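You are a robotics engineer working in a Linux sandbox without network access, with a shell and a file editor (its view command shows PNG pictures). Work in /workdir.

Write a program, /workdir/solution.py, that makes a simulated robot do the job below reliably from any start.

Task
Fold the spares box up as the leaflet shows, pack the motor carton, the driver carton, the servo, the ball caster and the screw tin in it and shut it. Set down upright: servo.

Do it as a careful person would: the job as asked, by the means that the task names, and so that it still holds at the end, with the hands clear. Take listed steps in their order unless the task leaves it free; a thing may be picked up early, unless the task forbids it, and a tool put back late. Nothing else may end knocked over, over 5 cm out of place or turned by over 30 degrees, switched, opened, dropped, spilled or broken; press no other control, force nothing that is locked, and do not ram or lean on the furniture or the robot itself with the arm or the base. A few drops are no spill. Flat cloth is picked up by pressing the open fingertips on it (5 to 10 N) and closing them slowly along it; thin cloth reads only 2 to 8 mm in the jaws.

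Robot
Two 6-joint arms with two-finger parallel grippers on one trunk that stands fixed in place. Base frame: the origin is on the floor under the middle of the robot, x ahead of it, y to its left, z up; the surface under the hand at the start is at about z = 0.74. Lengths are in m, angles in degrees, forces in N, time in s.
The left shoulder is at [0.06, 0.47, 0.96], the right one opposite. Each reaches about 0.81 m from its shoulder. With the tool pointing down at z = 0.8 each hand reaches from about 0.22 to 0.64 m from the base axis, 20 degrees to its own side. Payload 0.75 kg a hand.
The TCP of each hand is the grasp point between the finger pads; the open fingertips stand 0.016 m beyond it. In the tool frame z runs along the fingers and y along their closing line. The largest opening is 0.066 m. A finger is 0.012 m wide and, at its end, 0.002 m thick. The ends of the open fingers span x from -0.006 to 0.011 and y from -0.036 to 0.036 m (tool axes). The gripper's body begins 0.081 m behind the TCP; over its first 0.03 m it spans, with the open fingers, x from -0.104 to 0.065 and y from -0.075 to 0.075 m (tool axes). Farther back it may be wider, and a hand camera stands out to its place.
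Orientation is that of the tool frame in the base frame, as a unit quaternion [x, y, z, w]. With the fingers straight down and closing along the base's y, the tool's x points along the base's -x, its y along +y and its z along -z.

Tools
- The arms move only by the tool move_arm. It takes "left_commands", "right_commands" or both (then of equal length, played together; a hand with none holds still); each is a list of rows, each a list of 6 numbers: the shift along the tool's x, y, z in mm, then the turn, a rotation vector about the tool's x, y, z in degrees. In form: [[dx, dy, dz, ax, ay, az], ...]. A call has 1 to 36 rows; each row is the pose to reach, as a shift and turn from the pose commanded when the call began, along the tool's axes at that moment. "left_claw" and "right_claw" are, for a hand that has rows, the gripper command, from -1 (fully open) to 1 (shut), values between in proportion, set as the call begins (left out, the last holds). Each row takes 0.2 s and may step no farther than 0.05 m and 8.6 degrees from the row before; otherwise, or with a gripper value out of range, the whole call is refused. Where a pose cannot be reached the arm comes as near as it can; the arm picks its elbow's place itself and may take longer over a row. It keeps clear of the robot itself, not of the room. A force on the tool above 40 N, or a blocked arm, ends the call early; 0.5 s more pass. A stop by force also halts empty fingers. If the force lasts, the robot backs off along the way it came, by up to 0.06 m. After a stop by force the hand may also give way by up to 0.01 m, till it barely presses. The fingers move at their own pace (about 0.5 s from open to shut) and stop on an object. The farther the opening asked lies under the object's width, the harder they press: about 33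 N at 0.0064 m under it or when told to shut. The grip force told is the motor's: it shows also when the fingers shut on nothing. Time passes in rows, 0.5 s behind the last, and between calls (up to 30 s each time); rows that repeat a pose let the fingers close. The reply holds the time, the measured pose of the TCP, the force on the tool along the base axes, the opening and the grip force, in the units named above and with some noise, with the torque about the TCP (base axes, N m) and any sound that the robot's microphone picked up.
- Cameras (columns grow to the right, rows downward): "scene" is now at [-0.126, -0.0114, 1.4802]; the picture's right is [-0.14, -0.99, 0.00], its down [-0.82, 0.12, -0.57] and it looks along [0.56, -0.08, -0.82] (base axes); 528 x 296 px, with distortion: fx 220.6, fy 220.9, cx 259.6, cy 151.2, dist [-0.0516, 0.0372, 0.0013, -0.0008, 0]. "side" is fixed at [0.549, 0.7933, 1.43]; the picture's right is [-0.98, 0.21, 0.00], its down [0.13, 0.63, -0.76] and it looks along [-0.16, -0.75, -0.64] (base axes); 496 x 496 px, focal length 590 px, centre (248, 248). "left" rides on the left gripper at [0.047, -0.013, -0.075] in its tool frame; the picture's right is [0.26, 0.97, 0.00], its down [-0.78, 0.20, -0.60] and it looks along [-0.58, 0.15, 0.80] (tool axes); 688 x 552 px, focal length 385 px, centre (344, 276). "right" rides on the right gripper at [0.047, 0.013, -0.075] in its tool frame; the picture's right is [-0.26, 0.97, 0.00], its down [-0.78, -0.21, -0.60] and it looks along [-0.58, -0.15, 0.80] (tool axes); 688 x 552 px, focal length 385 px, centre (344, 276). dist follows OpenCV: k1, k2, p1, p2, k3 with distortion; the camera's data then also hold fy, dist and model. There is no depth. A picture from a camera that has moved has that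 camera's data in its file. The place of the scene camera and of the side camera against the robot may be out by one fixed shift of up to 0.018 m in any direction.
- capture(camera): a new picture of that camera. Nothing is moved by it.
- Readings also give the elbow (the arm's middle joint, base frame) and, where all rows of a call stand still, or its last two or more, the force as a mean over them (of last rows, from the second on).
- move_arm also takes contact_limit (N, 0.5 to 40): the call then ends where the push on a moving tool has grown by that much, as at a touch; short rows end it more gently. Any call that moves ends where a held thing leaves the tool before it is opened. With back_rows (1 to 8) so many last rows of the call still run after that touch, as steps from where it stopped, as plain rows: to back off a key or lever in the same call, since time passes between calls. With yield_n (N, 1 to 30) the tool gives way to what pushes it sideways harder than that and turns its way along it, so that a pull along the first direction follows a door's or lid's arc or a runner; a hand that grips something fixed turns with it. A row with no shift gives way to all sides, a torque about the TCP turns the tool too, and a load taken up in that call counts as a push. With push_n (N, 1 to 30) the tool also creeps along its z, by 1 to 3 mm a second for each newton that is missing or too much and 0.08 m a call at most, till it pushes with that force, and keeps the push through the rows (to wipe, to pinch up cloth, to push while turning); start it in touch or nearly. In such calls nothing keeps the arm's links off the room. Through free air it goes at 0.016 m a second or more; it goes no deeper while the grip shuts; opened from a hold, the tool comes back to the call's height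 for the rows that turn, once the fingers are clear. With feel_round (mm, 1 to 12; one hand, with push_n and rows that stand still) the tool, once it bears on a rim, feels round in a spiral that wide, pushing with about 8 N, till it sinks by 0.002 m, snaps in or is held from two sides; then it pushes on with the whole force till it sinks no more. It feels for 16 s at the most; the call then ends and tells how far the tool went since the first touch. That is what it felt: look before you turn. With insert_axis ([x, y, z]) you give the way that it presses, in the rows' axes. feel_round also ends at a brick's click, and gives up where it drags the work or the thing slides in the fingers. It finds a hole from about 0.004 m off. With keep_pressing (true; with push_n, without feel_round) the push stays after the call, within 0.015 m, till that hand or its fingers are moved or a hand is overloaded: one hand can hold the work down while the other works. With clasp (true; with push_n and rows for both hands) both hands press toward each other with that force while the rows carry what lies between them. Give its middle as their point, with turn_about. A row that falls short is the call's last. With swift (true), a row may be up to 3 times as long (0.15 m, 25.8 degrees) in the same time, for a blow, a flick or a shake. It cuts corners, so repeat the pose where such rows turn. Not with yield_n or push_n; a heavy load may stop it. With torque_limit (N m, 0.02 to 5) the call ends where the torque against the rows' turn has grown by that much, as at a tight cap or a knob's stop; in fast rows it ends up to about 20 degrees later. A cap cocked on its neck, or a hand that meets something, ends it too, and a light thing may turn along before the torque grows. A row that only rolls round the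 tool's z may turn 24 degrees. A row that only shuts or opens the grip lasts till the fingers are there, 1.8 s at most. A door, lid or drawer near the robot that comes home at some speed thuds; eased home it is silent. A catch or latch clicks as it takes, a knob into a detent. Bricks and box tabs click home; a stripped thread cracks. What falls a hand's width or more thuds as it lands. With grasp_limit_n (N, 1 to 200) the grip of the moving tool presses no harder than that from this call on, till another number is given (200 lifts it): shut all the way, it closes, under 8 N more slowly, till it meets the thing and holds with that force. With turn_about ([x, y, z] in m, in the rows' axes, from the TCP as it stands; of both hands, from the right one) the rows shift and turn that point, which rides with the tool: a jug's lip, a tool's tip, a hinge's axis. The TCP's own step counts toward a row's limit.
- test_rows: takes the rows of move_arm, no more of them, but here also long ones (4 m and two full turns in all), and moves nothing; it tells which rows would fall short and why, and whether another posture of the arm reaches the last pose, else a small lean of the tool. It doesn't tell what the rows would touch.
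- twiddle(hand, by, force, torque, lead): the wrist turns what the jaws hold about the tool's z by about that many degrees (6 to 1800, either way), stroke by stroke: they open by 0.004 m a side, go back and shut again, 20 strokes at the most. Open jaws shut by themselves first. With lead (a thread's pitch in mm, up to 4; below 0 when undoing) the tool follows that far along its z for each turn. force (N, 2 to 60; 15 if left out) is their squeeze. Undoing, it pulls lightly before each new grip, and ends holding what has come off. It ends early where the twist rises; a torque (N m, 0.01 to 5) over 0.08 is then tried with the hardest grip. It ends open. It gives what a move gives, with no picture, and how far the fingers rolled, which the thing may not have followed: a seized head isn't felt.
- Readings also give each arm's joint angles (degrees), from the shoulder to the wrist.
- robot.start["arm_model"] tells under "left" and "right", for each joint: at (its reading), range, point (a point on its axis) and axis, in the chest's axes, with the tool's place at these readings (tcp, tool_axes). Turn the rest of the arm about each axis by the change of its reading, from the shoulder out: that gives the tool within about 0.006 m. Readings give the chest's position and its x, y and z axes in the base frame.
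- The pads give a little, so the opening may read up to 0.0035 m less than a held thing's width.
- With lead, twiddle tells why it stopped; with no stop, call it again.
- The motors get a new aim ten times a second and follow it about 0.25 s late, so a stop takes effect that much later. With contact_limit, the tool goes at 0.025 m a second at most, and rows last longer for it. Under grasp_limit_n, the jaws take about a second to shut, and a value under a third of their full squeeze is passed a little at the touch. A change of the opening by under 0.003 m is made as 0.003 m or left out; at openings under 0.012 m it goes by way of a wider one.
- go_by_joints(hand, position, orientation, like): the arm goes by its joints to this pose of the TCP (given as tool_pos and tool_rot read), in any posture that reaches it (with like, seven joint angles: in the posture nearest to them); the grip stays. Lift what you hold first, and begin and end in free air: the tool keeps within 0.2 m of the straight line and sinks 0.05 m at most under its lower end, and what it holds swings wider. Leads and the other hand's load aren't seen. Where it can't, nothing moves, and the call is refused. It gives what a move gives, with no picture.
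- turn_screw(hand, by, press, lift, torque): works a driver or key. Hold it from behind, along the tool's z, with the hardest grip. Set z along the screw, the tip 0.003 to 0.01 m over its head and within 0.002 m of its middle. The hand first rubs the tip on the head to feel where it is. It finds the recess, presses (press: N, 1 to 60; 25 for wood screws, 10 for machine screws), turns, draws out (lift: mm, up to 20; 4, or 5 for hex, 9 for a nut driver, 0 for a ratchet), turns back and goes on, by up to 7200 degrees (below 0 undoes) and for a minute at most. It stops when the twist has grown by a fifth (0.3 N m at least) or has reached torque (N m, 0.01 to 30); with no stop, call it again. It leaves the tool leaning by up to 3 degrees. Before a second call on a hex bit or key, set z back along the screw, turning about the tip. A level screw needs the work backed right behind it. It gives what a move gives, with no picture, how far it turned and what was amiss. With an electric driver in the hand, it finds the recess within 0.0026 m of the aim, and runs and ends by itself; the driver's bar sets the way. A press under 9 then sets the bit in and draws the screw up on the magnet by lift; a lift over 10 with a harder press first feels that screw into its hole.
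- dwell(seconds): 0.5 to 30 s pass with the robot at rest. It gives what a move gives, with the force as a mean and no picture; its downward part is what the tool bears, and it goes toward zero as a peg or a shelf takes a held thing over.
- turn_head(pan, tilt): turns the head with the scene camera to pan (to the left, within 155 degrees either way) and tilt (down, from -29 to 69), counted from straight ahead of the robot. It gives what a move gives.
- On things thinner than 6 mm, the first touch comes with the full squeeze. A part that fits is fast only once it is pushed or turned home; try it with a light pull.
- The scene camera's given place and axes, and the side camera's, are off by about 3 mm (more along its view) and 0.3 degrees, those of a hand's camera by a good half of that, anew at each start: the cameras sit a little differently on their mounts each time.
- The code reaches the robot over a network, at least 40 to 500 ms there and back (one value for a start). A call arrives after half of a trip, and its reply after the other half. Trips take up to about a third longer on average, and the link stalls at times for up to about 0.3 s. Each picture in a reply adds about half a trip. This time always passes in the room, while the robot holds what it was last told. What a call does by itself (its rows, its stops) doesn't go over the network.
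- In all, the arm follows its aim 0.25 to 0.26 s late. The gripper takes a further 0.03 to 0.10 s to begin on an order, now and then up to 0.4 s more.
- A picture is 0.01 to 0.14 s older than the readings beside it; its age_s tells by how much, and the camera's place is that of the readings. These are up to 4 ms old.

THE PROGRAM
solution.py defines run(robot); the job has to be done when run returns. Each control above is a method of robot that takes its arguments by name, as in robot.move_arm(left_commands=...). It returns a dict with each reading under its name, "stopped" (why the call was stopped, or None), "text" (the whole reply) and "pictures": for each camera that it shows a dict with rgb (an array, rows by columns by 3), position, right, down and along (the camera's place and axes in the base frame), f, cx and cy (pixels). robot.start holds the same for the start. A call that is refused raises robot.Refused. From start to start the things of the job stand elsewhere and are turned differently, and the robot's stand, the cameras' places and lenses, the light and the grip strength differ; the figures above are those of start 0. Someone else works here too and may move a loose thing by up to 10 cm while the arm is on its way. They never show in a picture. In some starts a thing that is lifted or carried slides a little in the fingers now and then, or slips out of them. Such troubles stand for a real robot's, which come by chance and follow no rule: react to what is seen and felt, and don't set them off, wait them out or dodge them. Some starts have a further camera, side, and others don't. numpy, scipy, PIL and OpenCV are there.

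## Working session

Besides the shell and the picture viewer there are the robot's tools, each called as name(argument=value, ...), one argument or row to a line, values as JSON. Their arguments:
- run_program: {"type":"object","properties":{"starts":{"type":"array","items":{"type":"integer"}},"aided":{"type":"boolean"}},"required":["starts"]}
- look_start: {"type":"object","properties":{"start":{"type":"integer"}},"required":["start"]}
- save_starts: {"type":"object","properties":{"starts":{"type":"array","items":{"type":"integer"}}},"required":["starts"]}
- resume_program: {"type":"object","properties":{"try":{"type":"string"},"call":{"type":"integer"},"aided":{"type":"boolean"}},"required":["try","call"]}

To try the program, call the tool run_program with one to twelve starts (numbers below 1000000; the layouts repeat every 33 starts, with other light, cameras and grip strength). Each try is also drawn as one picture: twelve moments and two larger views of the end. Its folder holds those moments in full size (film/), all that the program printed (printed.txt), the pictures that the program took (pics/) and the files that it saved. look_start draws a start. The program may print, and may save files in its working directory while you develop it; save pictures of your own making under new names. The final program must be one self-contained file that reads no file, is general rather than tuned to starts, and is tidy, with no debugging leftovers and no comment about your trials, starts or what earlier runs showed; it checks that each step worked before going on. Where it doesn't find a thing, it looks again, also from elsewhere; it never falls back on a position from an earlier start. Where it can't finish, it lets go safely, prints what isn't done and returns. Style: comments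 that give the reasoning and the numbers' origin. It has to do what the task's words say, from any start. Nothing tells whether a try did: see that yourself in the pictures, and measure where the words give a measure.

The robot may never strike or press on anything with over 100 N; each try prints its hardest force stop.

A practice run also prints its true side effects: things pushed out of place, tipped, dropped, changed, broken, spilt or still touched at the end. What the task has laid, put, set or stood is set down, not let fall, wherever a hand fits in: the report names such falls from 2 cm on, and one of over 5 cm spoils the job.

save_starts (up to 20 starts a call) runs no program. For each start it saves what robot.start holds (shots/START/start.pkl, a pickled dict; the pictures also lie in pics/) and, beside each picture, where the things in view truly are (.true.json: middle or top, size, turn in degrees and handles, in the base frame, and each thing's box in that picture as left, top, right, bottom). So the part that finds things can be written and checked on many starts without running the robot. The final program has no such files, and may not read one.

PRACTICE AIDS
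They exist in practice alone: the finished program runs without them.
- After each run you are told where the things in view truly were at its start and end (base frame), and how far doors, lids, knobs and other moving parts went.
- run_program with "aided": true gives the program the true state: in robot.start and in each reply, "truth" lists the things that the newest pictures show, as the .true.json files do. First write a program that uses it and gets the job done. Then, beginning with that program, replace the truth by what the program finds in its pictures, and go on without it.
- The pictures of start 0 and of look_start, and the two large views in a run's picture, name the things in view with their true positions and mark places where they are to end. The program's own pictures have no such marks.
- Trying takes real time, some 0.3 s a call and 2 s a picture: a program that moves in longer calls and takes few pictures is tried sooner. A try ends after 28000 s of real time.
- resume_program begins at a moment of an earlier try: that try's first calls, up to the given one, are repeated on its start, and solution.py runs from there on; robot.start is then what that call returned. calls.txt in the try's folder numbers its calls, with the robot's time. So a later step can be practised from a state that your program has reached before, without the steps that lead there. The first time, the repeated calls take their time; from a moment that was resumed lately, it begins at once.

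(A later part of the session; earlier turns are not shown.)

```bash
cd /workdir && cat src/e_watch.py
```

```text
# ---------------------------------------------------------------- knowing where things are

# Views for the calibration: place on the blank, distance, lean back and aside, roll. They
# were picked by covariance analysis to leave about 0.6 mm at the fingertips during the work.
POSTURES = ((0, 0.3, 10, 0, 50), (0.04, 0.35, 10, -25, 100), (0.08, 0.3, 60, -25, 100),
            (0, 0.35, 45, -45, -50), (0.08, 0.35, 10, -45, 0), (0, 0.25, 60, 0, -150),
            (0.08, 0.3, 10, 25, -100), (0, 0.3, -10, 25, -50), (0.08, 0.3, -10, 45, 50),
            (0.08, 0.25, 10, 45, 150), (0.08, 0.35, 30, 25, 50))
ITEM_HEIGHT = 0.032      # of the tallest loose thing, which may stand anywhere
FLAT = dict.fromkeys(CREASES, 0.0)
# Corners of the gripper's slide and of its two cameras (tool frame), from the hand's pictures.
HULL = np.array([(x, y, z) for xs, ys, zs in (((-35, 35), (-78, -39, 0, 39, 78), (-112, -75)),
                                              ((-120, -55), (-22, 22), (-150, -95)),
                                              ((65,), (-28, 28), (-100, -78)))
                 for x in xs for y in ys for z in zs]) / 1000


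PLATFORM = np.where(GRID[..., 0] < 0.19, 0.1, 0)      # the robot's own, beside the table


def hand_points(T, width=OPEN):
    """Points on the hand's outside. The fingers widen by 0.026 m over their 0.076 m."""
    fingers = [(0.002 + k * 0.02 * x, side * (width / 2 + 0.002 + k * 0.026), 0.016 - k * 0.076)
               for k in (0, 0.33, 0.67, 1) for side in (-1, 1) for x in (-1.6, 1.2)]
    return apply(T, np.vstack([fingers, HULL]))


def lookup(grid, P):
    col, row = np.round(cells(P)).astype(int).T
    return grid[np.clip(row, 0, grid.shape[0] - 1), np.clip(col, 0, grid.shape[1] - 1)]


def stated(picture):
    axes = np.stack([picture[k] for k in ("right", "down", "along")], 1)
    return pose(Rot.from_matrix(axes).as_matrix(), picture["position"])


def on_table(x, y, degrees):
    return pose(turn(UP, degrees * DEG), (x, y, TABLE))


class Watcher(Body):
    """Calibrates the arms on the flat blank, then keeps track of the box and its creases."""

    def __init__(self, robot):
        super().__init__(robot)
        self.head_error = np.zeros(6)
        self.box, self.angles = on_table(0.42, 0.12, 0), dict(FLAT)
        # Heights over the table. Till it is seen, the leaflet is taken to be as near as can be.
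        self.ground = np.maximum(np.clip(2 * (GRID[..., 0] - 0.53), 0, 0.3), PLATFORM)

    def picture(self, name):
        return self.robot.capture(camera=name)["pictures"][name]

    def view(self, name):
        if name != "scene":
            self.take(self.robot.dwell(seconds=0.5))      # the wrist is still settling after a move
        picture = self.picture(name)
        if name == "scene":
            self.head = stated(picture)
            return View(picture, self.head @ twist(self.head_error), (0.0005, 0.02 * DEG))
        return View(picture, self.arms[name].camera(self.arms[name].q))

    def reaches(self, hand, T):
        arm = self.arms[hand]
        q, miss = arm.solve(T, arm.posture(T))
        return miss < 0.001 and q[2] > 12 * DEG and np.all(abs(q - arm.limits.mean(1))
                                                           < np.ptp(arm.limits, axis=1) / 2 - 4 * DEG)

    def heights(self):
        """How high things stand over each cell, with 0.016 m to spare round the box."""
        card = np.zeros(self.ground.shape, np.float32)
        for P in faces(self.box, self.angles):
            card = np.maximum(card, grid_cover([P]) * np.float32(P[:, 2].max() - TABLE))
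        return np.maximum(np.maximum(self.ground, ITEM_HEIGHT), cv2.dilate(card, np.ones((9, 9))))

    def room(self, T, heights, width=OPEN):
        P = hand_points(T, width)
        return np.min(P[:, 2] - TABLE - lookup(heights, P))

    def travel(self, hand, T, depth=2):
        """Go by the joints; where that would swing the hand into something, by a point above."""
        arm, heights = self.arms[hand], self.heights()
        way = [arm.actual(q) for q in np.linspace(arm.q, arm.solve(T, arm.posture(T))[0], 13)]
        room = [self.room(W, heights) for W in way]
        worst = int(np.argmin(room))
        if depth and room[worst] < min(0.03, room[0] - 0.004, room[-1] - 0.004):
            inward = unit((arm.shoulder - way[worst][:3, 3]) * (1, 1, 0))
            for k in np.arange(0.04, 0.2, 0.02):
                via = shifted(way[worst], k * (UP + 0.5 * inward))
                if self.room(via, heights) > 0.05 and self.reaches(hand, via):
                    self.travel(hand, via, depth - 1)
                    return self.travel(hand, T, depth - 1)
        self.jump(hand, T)

    def viewpoint(self, hand, target, distance, back=0, aside=0, roll=0):
        """Tool pose from which the hand's camera sees the target, clear of the fingers.

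        The hand leans `back` towards its shoulder and `aside`, and further back if it must.
        """
        arm = self.arms[hand]
        out, heights = unit((target - arm.shoulder) * (1, 1, 0)), self.heights()
        across = np.cross(UP, out)
        for more, farther in sorted(product(range(0, 48, 8), (0, 0.04, 0.08)), key=lambda c: c[0] + 200 * c[1]):
            along = np.tan(min(back + more, 65) * DEG) * out + np.tan(aside * DEG) * across - UP
            R = tool_axes(along, across) @ turn(Z, roll * DEG)
            sight = (distance + farther) * unit([-0.42, 0.11 * arm.side, 0.9])
            T = pose(R, target - R @ (arm.mount[:3, 3] + sight))
            if self.room(T, heights) > 0.035 and self.reaches(hand, T):
                return T

    def above(self, T, way=UP, least=0.0):
        """The pose moved that way till the hand is clear of everything."""
        heights = self.heights()
        for k in np.arange(least, 0.2, 0.01):
            if self.room(shifted(T, k * way), heights) > 0.02:
                break
        return shifted(T, k * way)

    def rise(self, hand):
        T = self.above(self.arms[hand].now)
        if apart(T, self.arms[hand].now)[0] > 0.005:
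            self.follow({hand: [T]}, hold=0, relax=False)

    def away(self, hand):
        """Take the arm out of the other's way and out of the head camera's view of the work."""
        side = self.arms[hand].side
        self.rise(hand)
        self.travel(hand, pose(tool_axes([0.1, 0, -1], V), [0.33, 0.5 * side, 1.02]))

    def find_blank(self):
        for pan, tilt in ((5, 55), (20, 50), (-10, 60)):
            self.take(self.robot.turn_head(pan=pan, tilt=tilt))
            view = self.view("scene")
            score, box = search(view, on_table(0.42, 0.12, 0), FLAT, 0.3, range(-60, 61, 3))
            if score > 0.55:
                self.box = fit([view], box, FLAT, (0.006, 2 * DEG), {})[0]
                return view
        raise GiveUp("the flat blank is not to be seen")

    def sighting(self, name, view):
        """The camera's pose against the flat blank, and the matrix that weighs its error."""
        view.spread = np.repeat([0.012, 2.5 * DEG], 3)
        _, _, count, cov = fit([view], self.box, FLAT, (1e-6, 1e-6), {})
        if count < 70:
            return []
        weight = np.linalg.inv(np.linalg.cholesky(cov[3:, 3:] / 4 + np.diag(np.repeat([2e-4, 4e-4], 3) ** 2)))
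        return [(name, self.head if name == "scene" else self.arms[name].q, inv(self.box) @ view.camera, weight)]

    def adjust(self, sightings, box):
        """The errors of arms and head, and the blank's place, that explain all sightings."""
        spread = np.r_[Arm.SPREAD, Arm.SPREAD, [0.009] * 3, [0.3 * DEG] * 3, 0.03, 0.03, 0.1]
        own = {"left": np.arange(20), "right": np.arange(20, 40), "scene": np.arange(40, 46)}

        def place(e):
            return box @ twist([*e[46:48], 0, 0, 0, e[48]])

        def miss(x, name, reading, seen, weight):
            e = x * spread
            camera = reading @ twist(e[own[name]]) if name == "scene" else self.arms[name].camera(reading, e[own[name]])
            E = inv(place(e) @ seen) @ camera
            return weight @ np.r_[E[:3, 3], rotvec(E)]

        x, nudge = np.zeros(len(spread)), 1e-4 * np.eye(len(spread))
        for k in range(5):
            misses = np.array([miss(x, *s) for s in sightings])
            H, g = np.eye(len(x)), x.copy()
            for s, r in zip(sightings, misses):
                J = np.zeros((6, len(x)))
                for i in (*own[s[0]], 46, 47, 48):
                    J[:, i] = (miss(x + nudge[i], *s) - r) / 1e-4
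                w = 1 if k < 2 else 1 / (1 + r @ r / 36)    # once it is near, outliers count less
                H, g = H + w * J.T @ J, g + w * J.T @ r
            x -= np.linalg.solve(H, g)
        e = x * spread
        self.box, self.head_error = place(e), e[own["scene"]]
        for hand in HANDS:
            self.arms[hand].errors = e[own[hand]]
        return misses

    def calibrate(self):
        """Show the flat blank to each hand's camera in postures as varied as the work's."""
        for hand in HANDS:
            self.grip(hand, OPEN)
            self.away(hand)
        for _ in range(3):
            first = self.find_blank()
            box, sightings = self.box, self.sighting("scene", first)
            for hand in HANDS:
                arm = self.arms[hand]
                for k, (v, distance, back, aside, roll) in enumerate(POSTURES):
                    target = apply(self.box, [0, 0.02 + v * arm.side, 0])
                    T = self.viewpoint(hand, target, distance, back, aside * arm.side, roll * arm.side)
                    if T is None:
                        continue
                    self.travel(hand, T)
                    view = self.view(hand)
                    reach = 0.08 if k == 0 else 0.024
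                    found = search(view, self.box, FLAT, reach, np.linspace(-125, 125, 11) * reach)[1]
                    view.camera = self.box @ inv(found) @ view.camera
                    sightings += self.sighting(hand, view)
                    if k % 3 == 0:
                        misses = self.adjust(sightings, box)
                self.away(hand)
            misses = self.adjust(sightings, box)
            self.report(sightings, misses)
            before = self.box
            view = self.find_blank()
            names = [s[0] for s, m in zip(sightings, misses) if np.linalg.norm(m) < 8]
            # If someone has shifted the blank meanwhile, the sightings do not belong together.
            if apart(before, self.box)[0] < 0.003 and min(map(names.count, HANDS)) >= 5:
                return self.survey(view)
        raise GiveUp("the hands' cameras do not agree about the blank")

    def survey(self, view):
        """Map the brown table, the grey bench to its right, and what stands tall on them."""
        c, x = view.colours(view.project(GRID)), GRID[..., 0]
        blank = cv2.dilate(grid_cover(faces(self.box, self.angles)), np.ones((5, 5))) > 0
        wood = (is_wood(c) & (c[..., 1] > 0.7) | blank) & (x > 0.24)
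        rows = (x[:, 0] > 0.27) & (x[:, 0] < 0.78)
        seam = int(np.argmax(wood[rows].mean(0) > 0.4))
        grey = np.median(c[rows, max(seam - 10, 0):max(seam - 2, 1)], (0, 1))
        bench = np.all(abs(np.log(c / grey)) < 0.14, -1)
        bench[:, seam:] = False
        self.seam, self.plain = GRID[0, seam, 1], wood | bench
        self.plain[:, seam - 2:seam + 2] = self.plain[:, seam - 3, None] & self.plain[:, seam + 2, None]
        # The leaflets face the robot and lean back by 29 degrees, so they rise with the distance.
        tall = cv2.morphologyEx(np.uint8(~self.plain & (x > 0.5)), cv2.MORPH_OPEN, np.ones((31, 5)))
        rise = np.minimum(np.cumsum(cv2.dilate(tall, np.ones((3, 5))), 0) * CELL * 1.9, 0.3)
        self.ground = np.maximum(rise, PLATFORM)
        # Only where the table is known to be brown does white mean card.
        self.brown = cv2.erode(cv2.morphologyEx(np.uint8(wood), cv2.MORPH_CLOSE, np.ones((21, 21))),
                               np.ones((3, 3))) * (rise == 0)
        self.last_seen = c

    def evidence(self, view):
        """For each pixel, +1 for card before the brown table and -1 for the bare table."""
        rims = cv2.findContours(np.uint8(self.brown), cv2.RETR_EXTERNAL, cv2.CHAIN_APPROX_NONE)[0]
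        known = view.cover([GRID[r[:, 0, 1], r[:, 0, 0]] for r in rims])
        tint = np.log(view.rgb[..., 2] / view.rgb[..., 0])      # 0.32 where they mix half and half
        valid = (tint > -0.17) & (tint < 0.75) & (view.rgb[..., 1] > np.interp(tint, [0.1, 0.3], [0.4, 0.85]))
        return np.clip((tint - 0.32) / 0.15, -1, known) * valid

    def look(self, ranges={}, far=False, close=True):
        """Measure the box, and the creases that may lie anywhere in their `ranges`.

        The head's camera looks across the box and the left hand's along it. The `far` side
        wall rises along both lines of sight, unless the hand goes right over it.
        """
        views = []
        if close:
            self.rise("left")
            target = apply(self.box, [0.05 * far, 0.03, 0.02])
            self.travel("left", self.viewpoint("left", target, 0.42, 12, -10, 40 + 30 * far))
            views.append(self.view("left"))
        views.append(self.view("scene"))
        self.last_seen = views[-1].colours(views[-1].project(GRID))
        self.box, self.angles = self.track(views, ranges)

    def track(self, views, ranges):
        signs, cameras = [self.evidence(v) for v in views], [v.camera for v in views]

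        def agreement(box, angles):
            shape = faces(box, angles)
            covered = sum(np.sum(e * v.cover(shape)) for e, v in zip(signs, views))
            # Where the pictures cannot tell, the expected angle wins.
            return covered - 3 * sum(abs(angles[n] - self.angles[n]) for n in ranges)

        def fitted(box, angles, doubt):
            for view, camera in zip(views, cameras):
                view.camera = camera
            loose = {n: doubt if n in ranges else 1.5 for n in CREASES if n in ranges or abs(angles[n]) > 3}
            return fit(views, box, angles, (0.005, 1.5 * DEG), loose)[:2]

        def refine(box):
            # Most of the outline does not depend on the doubtful creases, so the box comes first.
            box, angles = fitted(box, self.angles, 10)
            for name in list(ranges) * 2:
                angles = max([{**angles, name: a} for a in [np.clip(angles[name], *ranges[name]),
                                                            *np.arange(*ranges[name], 4.0)]],
                             key=lambda a: agreement(box, a))
            found = fitted(box, angles, 3)
            return agreement(*found), found

        score, best = refine(self.box)
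        slid = search(views[-1], self.box, best[1], 0.14, range(-36, 37, 3), self.brown)[1]
        gap, turned = apart(slid, best[0])
        if gap > 0.008 or turned > 3 * DEG:
            best = max((score, best), refine(slid), key=lambda found: found[0])[1]
        return best

    def has_moved(self):
        """Whether table shows where the last look had card: someone has shifted the box."""
        view = self.view("scene")
        shape = grid_cover([cast(P, view.camera[:3, 3]) for P in faces(self.box, self.angles)])
        bare = is_card(self.last_seen) & is_wood(view.colours(view.project(GRID))) & (shape > 0)
        return bare.sum() > 40
```

```bash
cd /workdir && cat src/f_fold.py
```

```text
# ---------------------------------------------------------------- folding

def lean(du=0.0, dv=0.0):
    """Direction of the fingers when the hand leans over towards +u and +v (degrees)."""
    return -unit([np.tan(du * DEG), np.tan(dv * DEG), 1])


def about(T, point, axis, angle):
    R = turn(unit(axis), angle * DEG)
    return pose(R, point - R @ point) @ T


def rest(bent):
    """Angle to which a crease springs back after it was bent that far (measured on this card)."""
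    return 0.55 * bent - 4


def fingertip(side, width):
    """End of one finger's pad in the tool frame."""
    return TIP + (0, side * width / 2, 0)


class Folder(Watcher):
    """The steps that turn the blank into a box. self.box is its pose, self.angles its creases."""

    def at(self, p, along, closing, tip=TIP):
        """Tool pose that puts `tip` on the point p (mm); all directions in the box frame."""
        R = self.box[:3, :3] @ tool_axes(along, closing)
        return pose(R, apply(self.box, np.divide(p, 1000)) - R @ tip)

    def where(self, hand, tip=TIP):
        return apply(inv(self.box) @ self.arms[hand].now, tip) * 1000

    def spot(self, panel, point, angle=None):
        """A point of the flat blank where it is now, or with that panel folded to `angle`."""
        angles = self.angles if angle is None else {**self.angles, panel: angle}
        return apply(fold(angles)[panel], point)

    def come(self, hand, T, width, way=UP, check=True):
        """Cross over above everything, see that the box is still there, and come straight to T."""
        self.rise(hand)
        self.travel(hand, self.above(T, way, 0.04))
        if check and self.has_moved():
            raise Upset("the box has been moved")
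        self.follow({hand: [T]}, claws={hand: width}, free=True, grasp_limit_n=200)

    def pin(self, hand, point, along, closing, force=10, width=0):
        """Hold the card down on the table with the shut fingers."""
        self.come(hand, self.at([*point, 14], along, closing), width)
        self.follow({hand: [self.at([*point, 6], along, closing)]}, push={hand: -UP * force})

    def drag(self, places):
        """Press the open fingertips on the flat blank's middle and lead it through these poses."""
        hand, arm = "left", self.arms["left"]
        out = apply(self.box, [0, 0.035, 0]) - arm.shoulder
        out = self.box[:3, :3].T @ unit(out * (1, 1, 0))
        for back in (0, 15, 30, 45):
            T = self.at([0, 35 if self.angles['side', FAR] < 45 else 15, CARD], np.tan(back * DEG) * out - Z, np.cross(Z, out))
            poses = [B @ inv(self.box) @ T for B in places]
            if all(self.reaches(hand, shifted(P, UP * 0.04)) for P in [T, *poses]):
                break
        self.come(hand, shifted(T, UP * 0.01), OPEN)
        self.follow({hand: [T]}, step=0.004, push={hand: -UP * 7})
        self.follow({hand: poses}, step=0.015, push={hand: -UP * 7}, hold=2, onward=True)
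        short = (poses[-1] - arm.now)[:3, 3] * (1, 1, 0)        # the table's friction holds it back
        self.follow({hand: [shifted(poses[-1], np.clip(short, -0.015, 0.015))]}, onward=True, push={hand: -UP * 7})
        self.box = places[-1]

    def pinch(self, crease, out, length, closing, roll=44):
        """Bend a short panel up from flat: one finger holds its parent down, the other
        presses on its edge, and the hand rolls about the first."""
        hand = "left"
        arm, side = self.arms[hand], np.sign(closing @ out)
        width = min(OPEN, (length + 13) / 1000)
        slant = 2.8 / (length + 10)     # the outer finger reaches down beside the card
        inside = np.r_[crease, CARD] - 8 * out
        T = self.at(inside, -Z - slant * out, closing, fingertip(-side, width))
        self.come(hand, shifted(T, UP * 0.011), width)
        self.settle(hand, shifted(T, UP * 0.007))
        self.follow({hand: [T]}, step=0.004, push={hand: -UP * 4})
        self.note("down %s %s" % (self.where(hand, fingertip(-side, width)).round(1), self.where(hand, fingertip(side, width)).round(1)))
        self.grip(hand, 0, rows=6, grasp_limit_n=5)
        self.note("shut %s %s" % (self.where(hand, fingertip(-side, arm.width)).round(1), self.where(hand, fingertip(side, arm.width)).round(1)))
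        self.follow({hand: [T]}, step=0.004, push={hand: -UP * 14})
        self.grip(hand, 0, grasp_limit_n=8)
        pivot, axis = apply(arm.now, fingertip(-side, arm.width)), self.box[:3, :3] @ np.cross(out, Z)
        turns = [about(arm.now, pivot, axis, a) for a in np.r_[np.arange(1, 8), np.linspace(8, roll, 8)]]
        self.follow({hand: turns}, step=0.004, push={hand: -UP * 14})
        self.note("pinched", hand)
        self.follow({hand: [shifted(arm.now, UP * 0.004)]}, hold=0)
        self.follow({hand: [shifted(arm.now, UP * 0.008)]}, claws={hand: OPEN}, grasp_limit_n=200)
        self.rise(hand)

    def roll(self, hand, crease, axis, angles, step=0.004, **extra):
        """Turn the hand, from its last aim, about a crease that lies on the table."""
        T, point = self.arms[hand].goal, apply(self.box, np.r_[crease, CARD / 2] / 1000)
        return self.follow({hand: [about(T, point, self.box[:3, :3] @ axis, a) for a in angles]},
                           step=step, onward=True, **extra)

    def tip_side(self, s):
        """Take the raised rear ear by its edges and tip the side wall up with it."""
        hand = "left"
        arm, start = self.arms[hand], self.angles["side", s]
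        middle = self.spot(("ear", s, REAR), [115.5 * s, 98.5, CARD / 2])
        T = self.at([*middle[:2], 4.5], -Z, U)
        self.come(hand, shifted(T, UP * 0.011), 0.058)
        self.settle(hand, T)
        # A wall that is already partly up may stand up between the closing jaws. They stop
        # short of clamping it, which would swing the whole blank round by the ear's angle.
        self.grip(hand, 0.013, rows=4)
        self.note("ear grip", hand)
        start, roll = (start, 54) if arm.width > 0.025 else (70, 40)
        self.roll(hand, (91.5 * s, 0), -s * V, np.linspace(0, roll, 10)[1:], push={hand: -UP * 3})
        self.take(self.robot.dwell(seconds=20 if start > 10 else 1))
        self.note("tipped", hand)
        back = min(0.45 * (start + roll) + 3, roll)
        self.roll(hand, (91.5 * s, 0), s * V, np.linspace(0, back, 5)[1:], step=0.008)
        self.grip(hand, 0.056)
        self.follow({hand: [shifted(arm.now, -arm.now[:3, 2] * 0.06)]})
        return rest(start + roll)

    def crease_side(self, s, place, roll=47):
        """Close the jaws on the side wall, which stands it up, and lay it over far beyond that."""
        hand = "left"
        edge = self.spot(("side", s), [137.5 * s, 0, 0])[0]
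        middle = s * max(91.5, abs(edge) + 7 - 33)
        T = self.at([middle, 0, CARD], -Z, U)
        self.come(hand, shifted(T, UP * 0.011), OPEN)
        self.follow({hand: [T]}, step=0.004, push={hand: -UP * 3})
        self.grip(hand, 0, rows=5)
        self.note("clamped", hand)
        self.carry(hand, place)
        self.roll(hand, (middle, 0), -s * V, np.linspace(0, roll, 10)[1:], push={hand: -UP * 5})
        self.note("over", hand)
        self.take(self.robot.dwell(seconds=30))
        self.note("held", hand)
        self.roll(hand, (middle, 0), s * V, np.linspace(0, roll + 3, 8)[1:], step=0.008)
        self.grip(hand, 0.04)
        self.rise(hand)

    def haul(self, place):
        """Take a standing side wall between the pads, which squares the box to them, and slide it."""
        goal = on_table(*place)
        for hand, s, du in product(HANDS, (FAR, NEAR), (0, 30, 55)):
            wall = fold(self.angles)["side", s]
            side = self.arms[hand].side
            T = self.at(apply(wall, [112 * s, 20 * side, CARD / 2]),
                        -s * wall[:3, 0] - np.tan(du * DEG) * side * V, side * -s * wall[:3, 2])
            if self.angles["side", s] > 65 and all(self.reaches(hand, B @ inv(self.box) @ shifted(T, UP * z))
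                                                   for B in (self.box, goal) for z in (0, 0.06)):
                self.come(hand, T, 0.036)
                self.grip(hand, 0)
                self.carry(hand, place)
                self.grip(hand, 0.024)
                return True
        return False

    def hold_ear(self, s, e, side, angle):
        """Tool pose with that ear between the pads; the wrist has the ear's whole turn before it."""
        frame = fold({("side", s): side, ("ear", s, e): angle})["ear", s, e]
        return self.at(apply(frame, [117.5 * s, 111.5 * e, CARD / 2]), -s * frame[:3, 0], -e * frame[:3, 2])

    def crease_ear(self, s, e, to=142):
        """Clamp the ear of a standing side wall and turn it in with the wrist, well past its place."""
        hand, side, start = "left", self.angles["side", s], self.angles["ear", s, e]
        self.come(hand, self.hold_ear(s, e, side, start), 0.03, check=False)
        self.grip(hand, 0)
        self.note("ear clamp", hand)
        self.follow({hand: [self.hold_ear(s, e, np.interp(a, [start, start + 40], [side, 87]), a)
                            for a in np.linspace(start, to, 22)]}, step=0.008)
        self.take(self.robot.dwell(seconds=20))
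        self.note("ear over", hand)
        self.follow({hand: [self.hold_ear(s, e, np.interp(a, [80, to], [side, 87]), a)
                            for a in np.linspace(to, 80, 9)]}, step=0.01)
        self.grip(hand, 0.024)
        self.rise(hand)

    def set_crease(self, e, ear, roll):
        """Hold the box by an ear and tip it over its front or rear edge: the table bends that crease."""
        hand, side = "left", ("side", ear[1])
        self.come(hand, self.hold_ear(*ear[1:], self.angles[side], self.angles[ear]), 0.03)
        self.grip(hand, 0)
        self.follow({hand: [self.hold_ear(*ear[1:], 88, 90)]}, step=0.005)
        self.roll(hand, (0, 76.5 * e), -e * U, np.linspace(0, roll, 12)[1:], step=0.015)
        self.take(self.robot.dwell(seconds=20))
        self.note("tipped", hand)
        self.roll(hand, (0, 76.5 * e), e * U, np.linspace(0, roll, 12)[1:], step=0.02)
        self.grip(hand, 0.024)
        self.rise(hand)

    def hold_side(self, place):
        """Take the near side wall, slide the box to its place and keep it there with that wall upright."""
        def hold(angle):
            wall = fold({("side", NEAR): angle})["side", NEAR]
            return self.at(apply(wall, [-106, 24, CARD / 2]), wall[:3, 0] - 0.55 * V, wall[:3, 2])

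        self.come("left", hold(self.angles["side", NEAR]), 0.03)
        self.grip("left", 0)
        self.box = pose(turn(UP, place[2] * DEG), (*place[:2], TABLE))
        self.follow({"left": [hold(88.5)]}, step=0.02)
        self.settle("left", hold(88.5))
        self.follow({"left": [hold(88.5)]}, push={"left": -UP * 7})

    def roll_front(self):
        """The upper finger turns the inner wall over while the lower one backs the front wall."""
        hand = "right"
        start = [self.angles[n] for n in ("front", "rim", "inner")]

        def upper(angles, tilt, width, reach=35, back=0):
            edge = apply(fold(dict(zip(("front", "rim", "inner"), angles)))["inner"], [-20, -171.7, 0])
            slope = max(110 - tilt, sum(angles))
            reach = np.interp(sum(angles), [50, 90], [28, reach])
            tip = edge + (43.2 - reach) * np.array([0, np.cos(slope * DEG), -np.sin(slope * DEG)]) - back * V
            return self.at(tip, lean(0, -tilt), V, fingertip(1, width))

        self.come(hand, upper(start, 38, 0, back=14), 0, check=False)
        self.follow({hand: [upper(a, 38, 0) for a in (start, (35, 7, 6), (50, 11, 9))]}, step=0.008)
        self.note("third", hand)
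        self.follow({hand: [upper((50, 11, 9), 38, 0.044)]}, onward=True, hold=2, relax=False)
        self.follow({hand: [upper(a, 38, 0.044) for a in ((58, 15, 12), (65, 20, 15))]}, step=0.008, onward=True, claws={hand: 0.044})
        self.note("half", hand)
        push = self.press(hand, [upper(a, t, 0.044) for a, t in (
            ((71, 24, 19), 40), ((77, 28, 23), 42), ((81, 33, 27), 44), ((84, 37, 30), 44), ((86, 42, 36), 34),
            ((87, 48, 42), 25), ((88, 52, 46), 21), ((88, 56, 50), 19))], self.box[:3, :3] @ (0, 2, -1))
        push = self.press(hand, [upper(a, t, 0.034, r) for a, t, r in (
            ((88, 60, 54), 16, 28), ((88, 66, 60), 16, 30), ((88, 72, 66), 16, 32))], push, claws={hand: 0.034})
        push = self.press(hand, [upper((88, 72, 66), t, 0.034, 32) for t in (8, 0)], push)
        self.follow({hand: [self.at([-20, -66, 20], -Z, V)]}, claws={hand: 0.026}, onward=True, hold=2)
        self.note("narrow", hand)
        self.press(hand, [self.at([-20, -66, z], -Z, V) for z in (14, 9, 7)], (0, 0, -2))
        self.follow({hand: [self.at([-20, -73, 7], -Z, V)] * 3}, claws={hand: 0}, onward=True, hold=3)
        self.note("squeezed", hand)
        self.grip(hand, 0, rows=8)
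        self.note("squeezed", hand)
        self.grip(hand, 0.026)
        self.rise(hand)

    def take_front(self, hand, u=0, width=0.03):
        """Clamp the finished front wall from above."""
        T = self.at([u, -73, 22], -Z, V)
        self.come(hand, T, width)
        self.grip(hand, 0)
        return T

    def carry(self, hand, place):
        """Slide the box, which that hand holds, to a place (x, y, turn) and keep it down there."""
        goal = pose(turn(UP, place[2] * DEG), (*place[:2], TABLE))
        T = goal @ inv(self.box) @ self.arms[hand].goal
        self.follow({hand: [T]}, step=0.02)
        self.settle(hand, T)
        self.box = goal

    def set_back(self, place, roll=88):
        """Tip the tray over its rear edge, so that the table bends the back wall up."""
        hand = "left"
        self.take_front(hand)
        self.carry(hand, place)
        self.roll(hand, (0, 76.5), -U, np.linspace(0, roll, 16)[1:], step=0.02)
        self.take(self.robot.dwell(seconds=20))
        self.note("tipped", hand)
        self.roll(hand, (0, 76.5), U, np.linspace(0, roll, 16)[1:], step=0.025)
        self.grip(hand, 0.04)
        self.rise(hand)

    def hold_wing(self, s, angle, skew=25, back=0.0):
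        frame = fold({**self.angles, ("wing", s): angle})["wing", s]
        along = -frame[:3, :3] @ (np.cos(skew * DEG) * V + np.sin(skew * DEG) * s * U)
        return self.at(apply(frame, [114 * s, 230, CARD / 2]) - back * along, along, s * frame[:3, 2])

    def crease_wing(self, s, to=150, wait=20):
        """Clamp the wing from the lid's free end and turn it in with the wrist."""
        hand, start = "left", max(self.angles["wing", s], 15 * s)
        T = self.hold_wing(s, start)
        self.come(hand, T, 0.04, way=-T[:3, 2], check=False)
        self.grip(hand, 0)
        self.note("wing clamp", hand)
        self.follow({hand: [self.hold_wing(s, a) for a in np.linspace(start, to, 24)]}, step=0.008)
        self.note("wing over", hand)
        self.take(self.robot.dwell(seconds=wait))
        self.follow({hand: [self.hold_wing(s, a) for a in np.linspace(to, 88, 10)]}, step=0.01)
        self.grip(hand, 0.024)
        self.follow({hand: [self.hold_wing(s, 88, back=70)]})

    def hold_flap(self, back, angle, off=0.0):
        frame = fold({"back": back, "flap": angle})["flap"]
        return self.at(apply(frame, [0, 285 + off, CARD / 2]), -frame[:3, 1], -frame[:3, 2])

    def crease_flap(self, to=106):
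        """Clamp the flap from its free edge and turn it over the lid."""
        hand, back = "left", self.angles["back"] + 0.75 * self.angles["lid"]
        T = self.hold_flap(back, 10)
        self.come(hand, T, 0.04, way=-T[:3, 2])
        self.grip(hand, 0)
        self.note("flap clamp", hand)
        self.follow({hand: [self.hold_flap(back, a) for a in np.linspace(10, to, 24)]}, step=0.02)
        self.note("flap over", hand)
        self.take(self.robot.dwell(seconds=20))
        self.follow({hand: [self.hold_flap(back, a) for a in np.linspace(to, 62, 8)]}, step=0.02)
        self.grip(hand, 0.024)
        self.follow({hand: [self.hold_flap(back, 62, 60)]})

    def behind_lid(self, back, lid, off=0.0):
        frame = fold({"back": back, "lid": lid})["lid"]
        pitch = np.interp(back + lid, [35, 100], [2, 35]) * DEG
        reach = np.interp(back + lid, [50, 100], [232, 205])
        return self.at(apply(frame, [0, reach, -off]), [0, -np.cos(pitch), -np.sin(pitch)], -Z)

    def over_hinge(self, lid, off=0.0, width=0.06):
        """One fingertip on the lid and the other behind the back wall."""
        frame = fold({"back": 90, "lid": lid})["lid"]
        lower = np.array([0, 78.5 + off, 36])
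        _, v, z = apply(inv(frame), lower)
        upper = apply(frame, [0, v + np.sqrt((1000 * width) ** 2 - z ** 2), 0])
        closing = unit(upper - lower)
        return self.at(upper, np.cross(U, closing), -closing, fingertip(-1, width))

    def before_front(self, off=0.0, height=24):
        return self.at([0, -78.5 - off, height], lean(0, -45), -U)

    def shoehorn(self, v, tilt, height=50):
        return self.at([0, v - 2, height], lean(0, -tilt), V)

    def shut(self):
        start = self.angles["back"] + 0.75 * self.angles["lid"]
        self.rise("left", 0.2)
        T = self.behind_lid(start, 0, 12)
        self.jump("left", shifted(T, -T[:3, 2] * 0.06 + UP * 0.02))
        self.follow({"left": [T]}, claws={"left": 0})
        self.follow({"left": [self.behind_lid(b, np.interp(b, [start, start + 25], [0, 12])) for b in np.linspace(start, 90, 10)]}, step=0.015)
        self.note("up", "left")
        self.grip("right", 0.024)
        self.rise("right", 0.07)
        self.follow({"right": [self.before_front(45, 75), self.before_front(25)]}, claws={"right": 0.06})
        self.follow({"right": [self.before_front(4)]}, step=0.006)
        self.settle("right", self.before_front(3))
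        self.note("stop", "right")
        T = self.arms["left"].goal
        self.follow({"left": [shifted(T, T[:3, 1] * 0.03)]}, claws={"left": 0.06}, step=0.01)
        self.note("open", "left")
        self.follow({"left": [self.over_hinge(a, np.interp(a, [15, 50], [12, 0])) for a in np.linspace(20, 56, 8)]}, step=0.006, onward=True)
        self.note("lid 56", "left")
        push = self.press("left", [self.over_hinge(a) for a in (62, 67, 70, 70)], self.box[:3, :3] @ (0, -1, -3), most=10)
        self.follow({"right": [self.before_front(40), self.shoehorn(-115, 10)]}, claws={"right": 0})
        self.follow({"right": [self.shoehorn(-97, 8)]}, step=0.01)
        self.note("ready", "right")
        self.cap("side")
        self.press("right", [self.shoehorn(v, t) for v, t in ((-90, 8), (-84, 10), (-78, 13), (-72, 16), (-66, 20), (-64, 20), (-64, 20))], self.box[:3, :3] @ (0, 2, 0))
        self.note("pushed", "left")
        self.cap("side")
        push = self.press("left", [self.over_hinge(a) for a in (74, 78, 81, 83, 83)], push, most=18)
        self.follow({"right": [self.shoehorn(-72, 28, 75), self.shoehorn(-45, 28, 75)]}, step=0.015)
        self.note("out", "right")
        self.press("right", [self.shoehorn(-45, 28, z) for z in (62, 54, 48, 46, 46)], (0, 0, -4), most=14)
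        self.follow({"left": [shifted(self.arms["left"].now, self.box[:3, :3] @ (0, 0.02, 0.05))]})
        self.note("left off", "right")
        self.cap("side")
        self.rise("right")
```

```bash
cd /workdir && cat src/h_job.py v/x3.py solution.py v/last.sh
```

```text
# ---------------------------------------------------------------- the job

class Job(Folder):
    """The steps in the leaflet's order, each looked at and repeated till it has worked."""

    def saw(self, *creases, **how):
        """Look at creases that were worked on, each given as (name, expected, lowest, highest)."""
        self.angles.update({c[0]: c[1] for c in creases})
        self.look({c[0]: c[2:] for c in creases}, **how)

    def swept(self, places):
        """How much the box would run into on its way through these poses."""
        things = ~self.plain & (GRID[..., 0] > 0.26) | (self.ground > 0)
        shapes = [P for B in line(self.box, places, 0.02, 4 * DEG) for P in faces(B, self.angles)[::2]]
        return np.sum(things * grid_cover(shapes))

    def way_to(self, place):
        """Poses for dragging the blank. Under the fingertips it turns by only about a degree
        per centimetre that it slides, so it is led to and fro where the way is too short."""
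        x, y, yaw = place
        start, left = self.box[:2, 3], wrap(yaw * DEG - rotvec(self.box)[2])
        ways = []
        for aside, stroke, count in product((0, -0.025), (0, 0.04, 0.08, 0.12), (1, 2)):
            stops = np.array([start, (min(start[0], x) + aside, start[1]),
                              *[(x + aside, y + stroke), (x + aside, y)] * count, (x, y)])
            run = np.cumsum(np.linalg.norm(np.diff(stops, axis=0), axis=1))
            undone = np.sign(left) * np.maximum(abs(left) - 1.5 * run, 0) / DEG
            way = [on_table(*p, yaw - a) for p, a in zip(stops[1:], undone)]
            ways.append((self.swept(way) + 5 * abs(undone[-1]) + 20 * run[-1], way))
        return min(ways, key=lambda w: w[0])[1]

    def bring(self, place, slack=1):
        """Slide the empty box to the place where the arms can do the next step."""
        for _ in range(6):
            off = inv(on_table(*place)) @ self.box
            if np.all(abs(np.r_[off[:2, 3], rotvec(off)[2]]) < slack * np.array([0.008, 0.012, 3.5 * DEG])):
                return
            if not self.haul(place):
                self.drag(self.way_to(place))
            self.saw()
        raise GiveUp("the box does not slide to the place of work")

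    def raise_side(self, s):
        side, ear, place = ("side", s), ("ear", s, REAR), SIDE_PLACES[s]
        for _ in range(7):
            angle, bent = self.angles[side], self.angles[ear]
            if angle > 72:
                return
            if angle > 35:
                self.bring(place, 4)
                self.crease_side(s, place)
                self.saw((side, 80, angle - 8, 96), (ear, bent, 0, 44), far=s == FAR)
            elif bent < 12 and angle < 12:
                self.bring(place)
                self.pinch((115.5 * s, 73.5), V, 52.7, -s * V)
                self.saw((ear, 20, 0, 36), far=s == FAR)
            else:
                self.bring(place, 2)
                self.saw((side, self.tip_side(s), angle - 4, 84), (ear, bent, 0, 44), far=s == FAR)
        raise GiveUp("a side wall does not stay up")

    def tuck_ears(self, s):
        along = lean(20, -42) if s == NEAR else lean(0, -40)
        closing = turn(along, 30 * DEG * (s == NEAR)) @ np.cross(Z, along)
        for _ in range(3):
            todo = [e for e in (REAR, FRONT) if self.angles["ear", s, e] < 65]
            if not todo:
                return
            self.bring(EAR_PLACES[s])
            self.pin("right", (72, -162) if s == NEAR else (-55, -158), along, closing, force=8)
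            for e in todo:
                self.crease_ear(s, e)
                self.angles["ear", s, e] = 80
            self.away("right")
            self.saw(*[(("ear", s, e), 80, 0, 96) for e in todo], (("side", s), 81, 60, 96))
        raise GiveUp("an ear does not stay in")

    def fold_front(self):
        self.bring(EAR_PLACES[NEAR])
        self.set_crease(FRONT, ("ear", NEAR, REAR), 55)
        self.saw(("front", 19, 0, 44), ("rim", 2, 0, 20))
        self.hold_side(FRONT_PLACE)
        self.roll_front()
        self.away("right")
        self.grip("left", 0.024)
        self.angles.update({("side", s): 88.5 for s in (NEAR, FAR)})
        self.saw(("front", 90, 0, 94), ("rim", 79, 0, 94), ("inner", 100, 0, 104))

    def raise_back(self):
        self.set_back(LID_PLACE)
        self.saw(("back", 37, 0, 64), ("lid", 0, -8, 24))

    def fold_wings(self):
        self.away("left")
        self.take_front("right")
        for s, yaw in ((NEAR, -20), (FAR, 6)):
            self.carry("right", (*LID_PLACE[:2], yaw))
            self.crease_wing(s)
            self.saw((("wing", s), 87, 0, 112))
        self.carry("right", (*LID_PLACE[:2], -6))
        self.grip("right", 0.04)
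        self.away("right")
        self.saw(close=False)

    def fold_flap(self):
        self.crease_flap()
        self.saw(("flap", 62, 0, 100), ("back", self.angles["back"], 10, 64))


SIDE_PLACES = {NEAR: (0.392, 0.16, 0), FAR: (0.373, 0.17, 4)}
EAR_PLACES = {NEAR: (0.385, 0.17, -5), FAR: (0.352, 0.18, 4)}
FRONT_PLACE = (0.39, 0.08, 0)
LID_PLACE = (0.38, 0.06, 0)
from chk import *
from x2 import NAMES,QUIET
import traceback,time
Top=Job if 'Job' in globals() else Folder
class X(Top):
    """logs against the truth when aided; keeps all pictures"""
    def __init__(s,robot):
        s.f=open('log.txt','w',buffering=1);s.n=-1;s.shots=[];s.tang={};s.tthings={};s.gauge=np.eye(4);s.last={};s.fresh=[];s.marks={}
        s.t0=time.time();Top.__init__(s,robot)
    def p(s,*a): print(s.n,*a,file=s.f)
    def truth(s,r):
        for t in r.get('truth',[]):
            s.tthings[t['name']]=t
            if 'now' in t and t['name'][11:] in NAMES: s.tang[NAMES[t['name'][11:]]]=t['now']
        s.fresh=r.get('truth',[])
    def take(s,r):
        s.n+=1;s.truth(r)
        for l in r['text'].split('\n'):
            if not l.startswith(QUIET+('taken',)): s.p('#',l[:200])
        return Top.take(s,r)
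    def tbox(s):
        if 'spares box' not in s.tthings: return None
        b=s.tthings['spares box'];A=[(0,0)];B=[b['centre'][:2]];yaw=b['yaw']
        piv={'front wall':(0,-.0765),'back wall':(0,.0765),'left side':(-.0915,0),'right side':(.0915,0)}
        for t in s.fresh:
            if t['name'][11:] in piv and 'pivot' in t: A.append(piv[t['name'][11:]]);B.append(t['pivot'][:2])
        A=np.array(A,float);B=np.array(B);a=A-A.mean(0);b=B-B.mean(0)
        if np.ptp(A,axis=0).max()>0.1: yaw=(np.degrees(np.arctan2((a[:,0]*b[:,1]-a[:,1]*b[:,0]).sum(),(a*b).sum()))+yaw)/2
        R=turn(UP,yaw*DEG);return pose(R,[*(B.mean(0)-R[:2,:2]@A.mean(0)),TABLE])
    def shot(s,name):
        r=s.robot.capture(camera=name);s.n+=1;s.truth(r);pic=r['pictures'][name]
        s.shots.append(dict(n=s.n,cam=name,pic=pic,q={h:s.arms[h].q for h in HANDS},w={h:s.arms[h].width for h in HANDS},ang=dict(s.tang),things=dict(s.tthings),tbox=s.tbox(),gauge=s.gauge,box=s.box,angles=dict(s.angles)))
        return r
    def picture(s,name): return s.shot(name)['pictures'][name]
    def view(s,name):
        v=Top.view(s,name);s.shots[-1]['camera']=v.camera.copy();return v
    def cap(s,*cams):
        for c in cams:
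            if c!='side' or s.has_side: s.shot(c)
    def boxerr(s):
        T=s.tbox()
        if T is None: return ''
        d=inv(s.gauge@T)@s.box;return 'err(%.1f %.1f %.1f)'%(*d[:2,3]*1000,rotvec(d)[2]/DEG)
    def look(s,ranges={},far=False,close=True):
        t=time.time();Top.look(s,ranges,far,close);s.shots[-1]['ranges']=ranges;s.shots[-1]['hand']=close
        s.p('look',s.boxerr(),' '.join('%s=%.0f%s'%(nm(k),v,'/%.0f'%s.tang[k] if k in s.tang else '') for k,v in s.angles.items() if k in ranges or abs(v-s.tang.get(k,v))>2.5),'(%.3f %.3f %.0f)'%(*s.box[:2,3],rotvec(s.box)[2]/DEG))
        if getattr(s,'cheat',0):
            for k,v in s.tang.items():
                if abs(v-s.angles[k])>6 and any(NAMES.get(t['name'][11:])==k for t in s.fresh): s.angles[k]=v
    def swing(s,h,q,depth=3):
        if depth<3: s.p('split',h,depth)
        Top.swing(s,h,q,depth)
    def report(s,sightings,misses):
        s.p('calib',' '.join('%s%.1f'%(g[0][0],np.linalg.norm(m)) for g,m in zip(sightings,misses)),s.boxerr(),'t%.0f'%(time.time()-s.t0))
        if s.tbox() is not None: s.gauge=s.box@inv(s.tbox())
        s.sightings=sightings
    def note(s,tag,h=None):
        o=''
        if 'spares box' in s.tthings: b=s.tthings['spares box'];o='(%.3f %.3f %.0f%s)'%(*b['centre'][:2],b['yaw'],' t%s'%b['tilt'] if b['tilt'] else '')
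        if h: a=s.arms[h];o+=' tip%s F%s w%.1f'%(s.where(h).round().astype(int).tolist(),a.force.round().astype(int).tolist(),a.width*1000)
        s.p(tag,o,' '.join('%s=%.0f'%(nm(k),v) for k,v in s.tang.items() if abs(v-s.last.get(k,0))>0.9))
        s.last={k:(v if abs(v-s.last.get(k,0))>0.9 else s.last.get(k,0)) for k,v in s.tang.items()}
    def state(s): return {k:v for k,v in s.__dict__.items() if k not in ('f','robot','shots','marks','reply')}
    def mark(s,tag):
        import copy
        s.marks[s.n]=copy.deepcopy(s.state());s.p('MARK',tag,'t%.0f'%(time.time()-s.t0))
    def save(s):
        pickle.dump(s.shots,open('shots.pkl','wb'));pickle.dump(s.marks,open('marks.pkl','wb'))
def runner(f,resume=None):
    def run(robot):
        if resume:
            e=X.__new__(X);e.__dict__.update(pickle.load(open('/workdir/runs/%s/marks.pkl'%resume[0],'rb'))[resume[1]])
            e.f=open('log.txt','w',buffering=1);e.robot=robot;e.shots=[];e.marks={};e.t0=time.time();e.reply=robot.start
        else: e=X(robot);e.has_side='side' in robot.start['pictures']
        try: f(e)
        except Exception: print(" | ".join(l.strip()[-60:] for l in traceback.format_exc().split("\n") if "File" in l and "src" in l)[-300:],traceback.format_exc().strip().split("\n")[-1][:300],file=e.f)
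        e.p('END t%.0f'%(time.time()-e.t0));e.save()
    return run
import sys; sys.path.insert(0,'/workdir/v')
from x3 import *
def job(e):
    e.cheat=1
    e.calibrate();e.mark('calibrated')
    for s in (NEAR,FAR): e.raise_side(s);e.mark('side')
    for s in (FAR,NEAR): e.tuck_ears(s);e.mark('ears')
    e.fold_front();e.mark('front')
    e.raise_back();e.mark('back')
    e.fold_wings();e.mark('wings')
    e.fold_flap();e.mark('flap')
run=runner(job)
for d in $(ls -d /workdir/runs/* | grep "/$(ls /workdir/runs | tail -1 | cut -c1-3)_"); do echo $d; cat $d/log.txt; done
```

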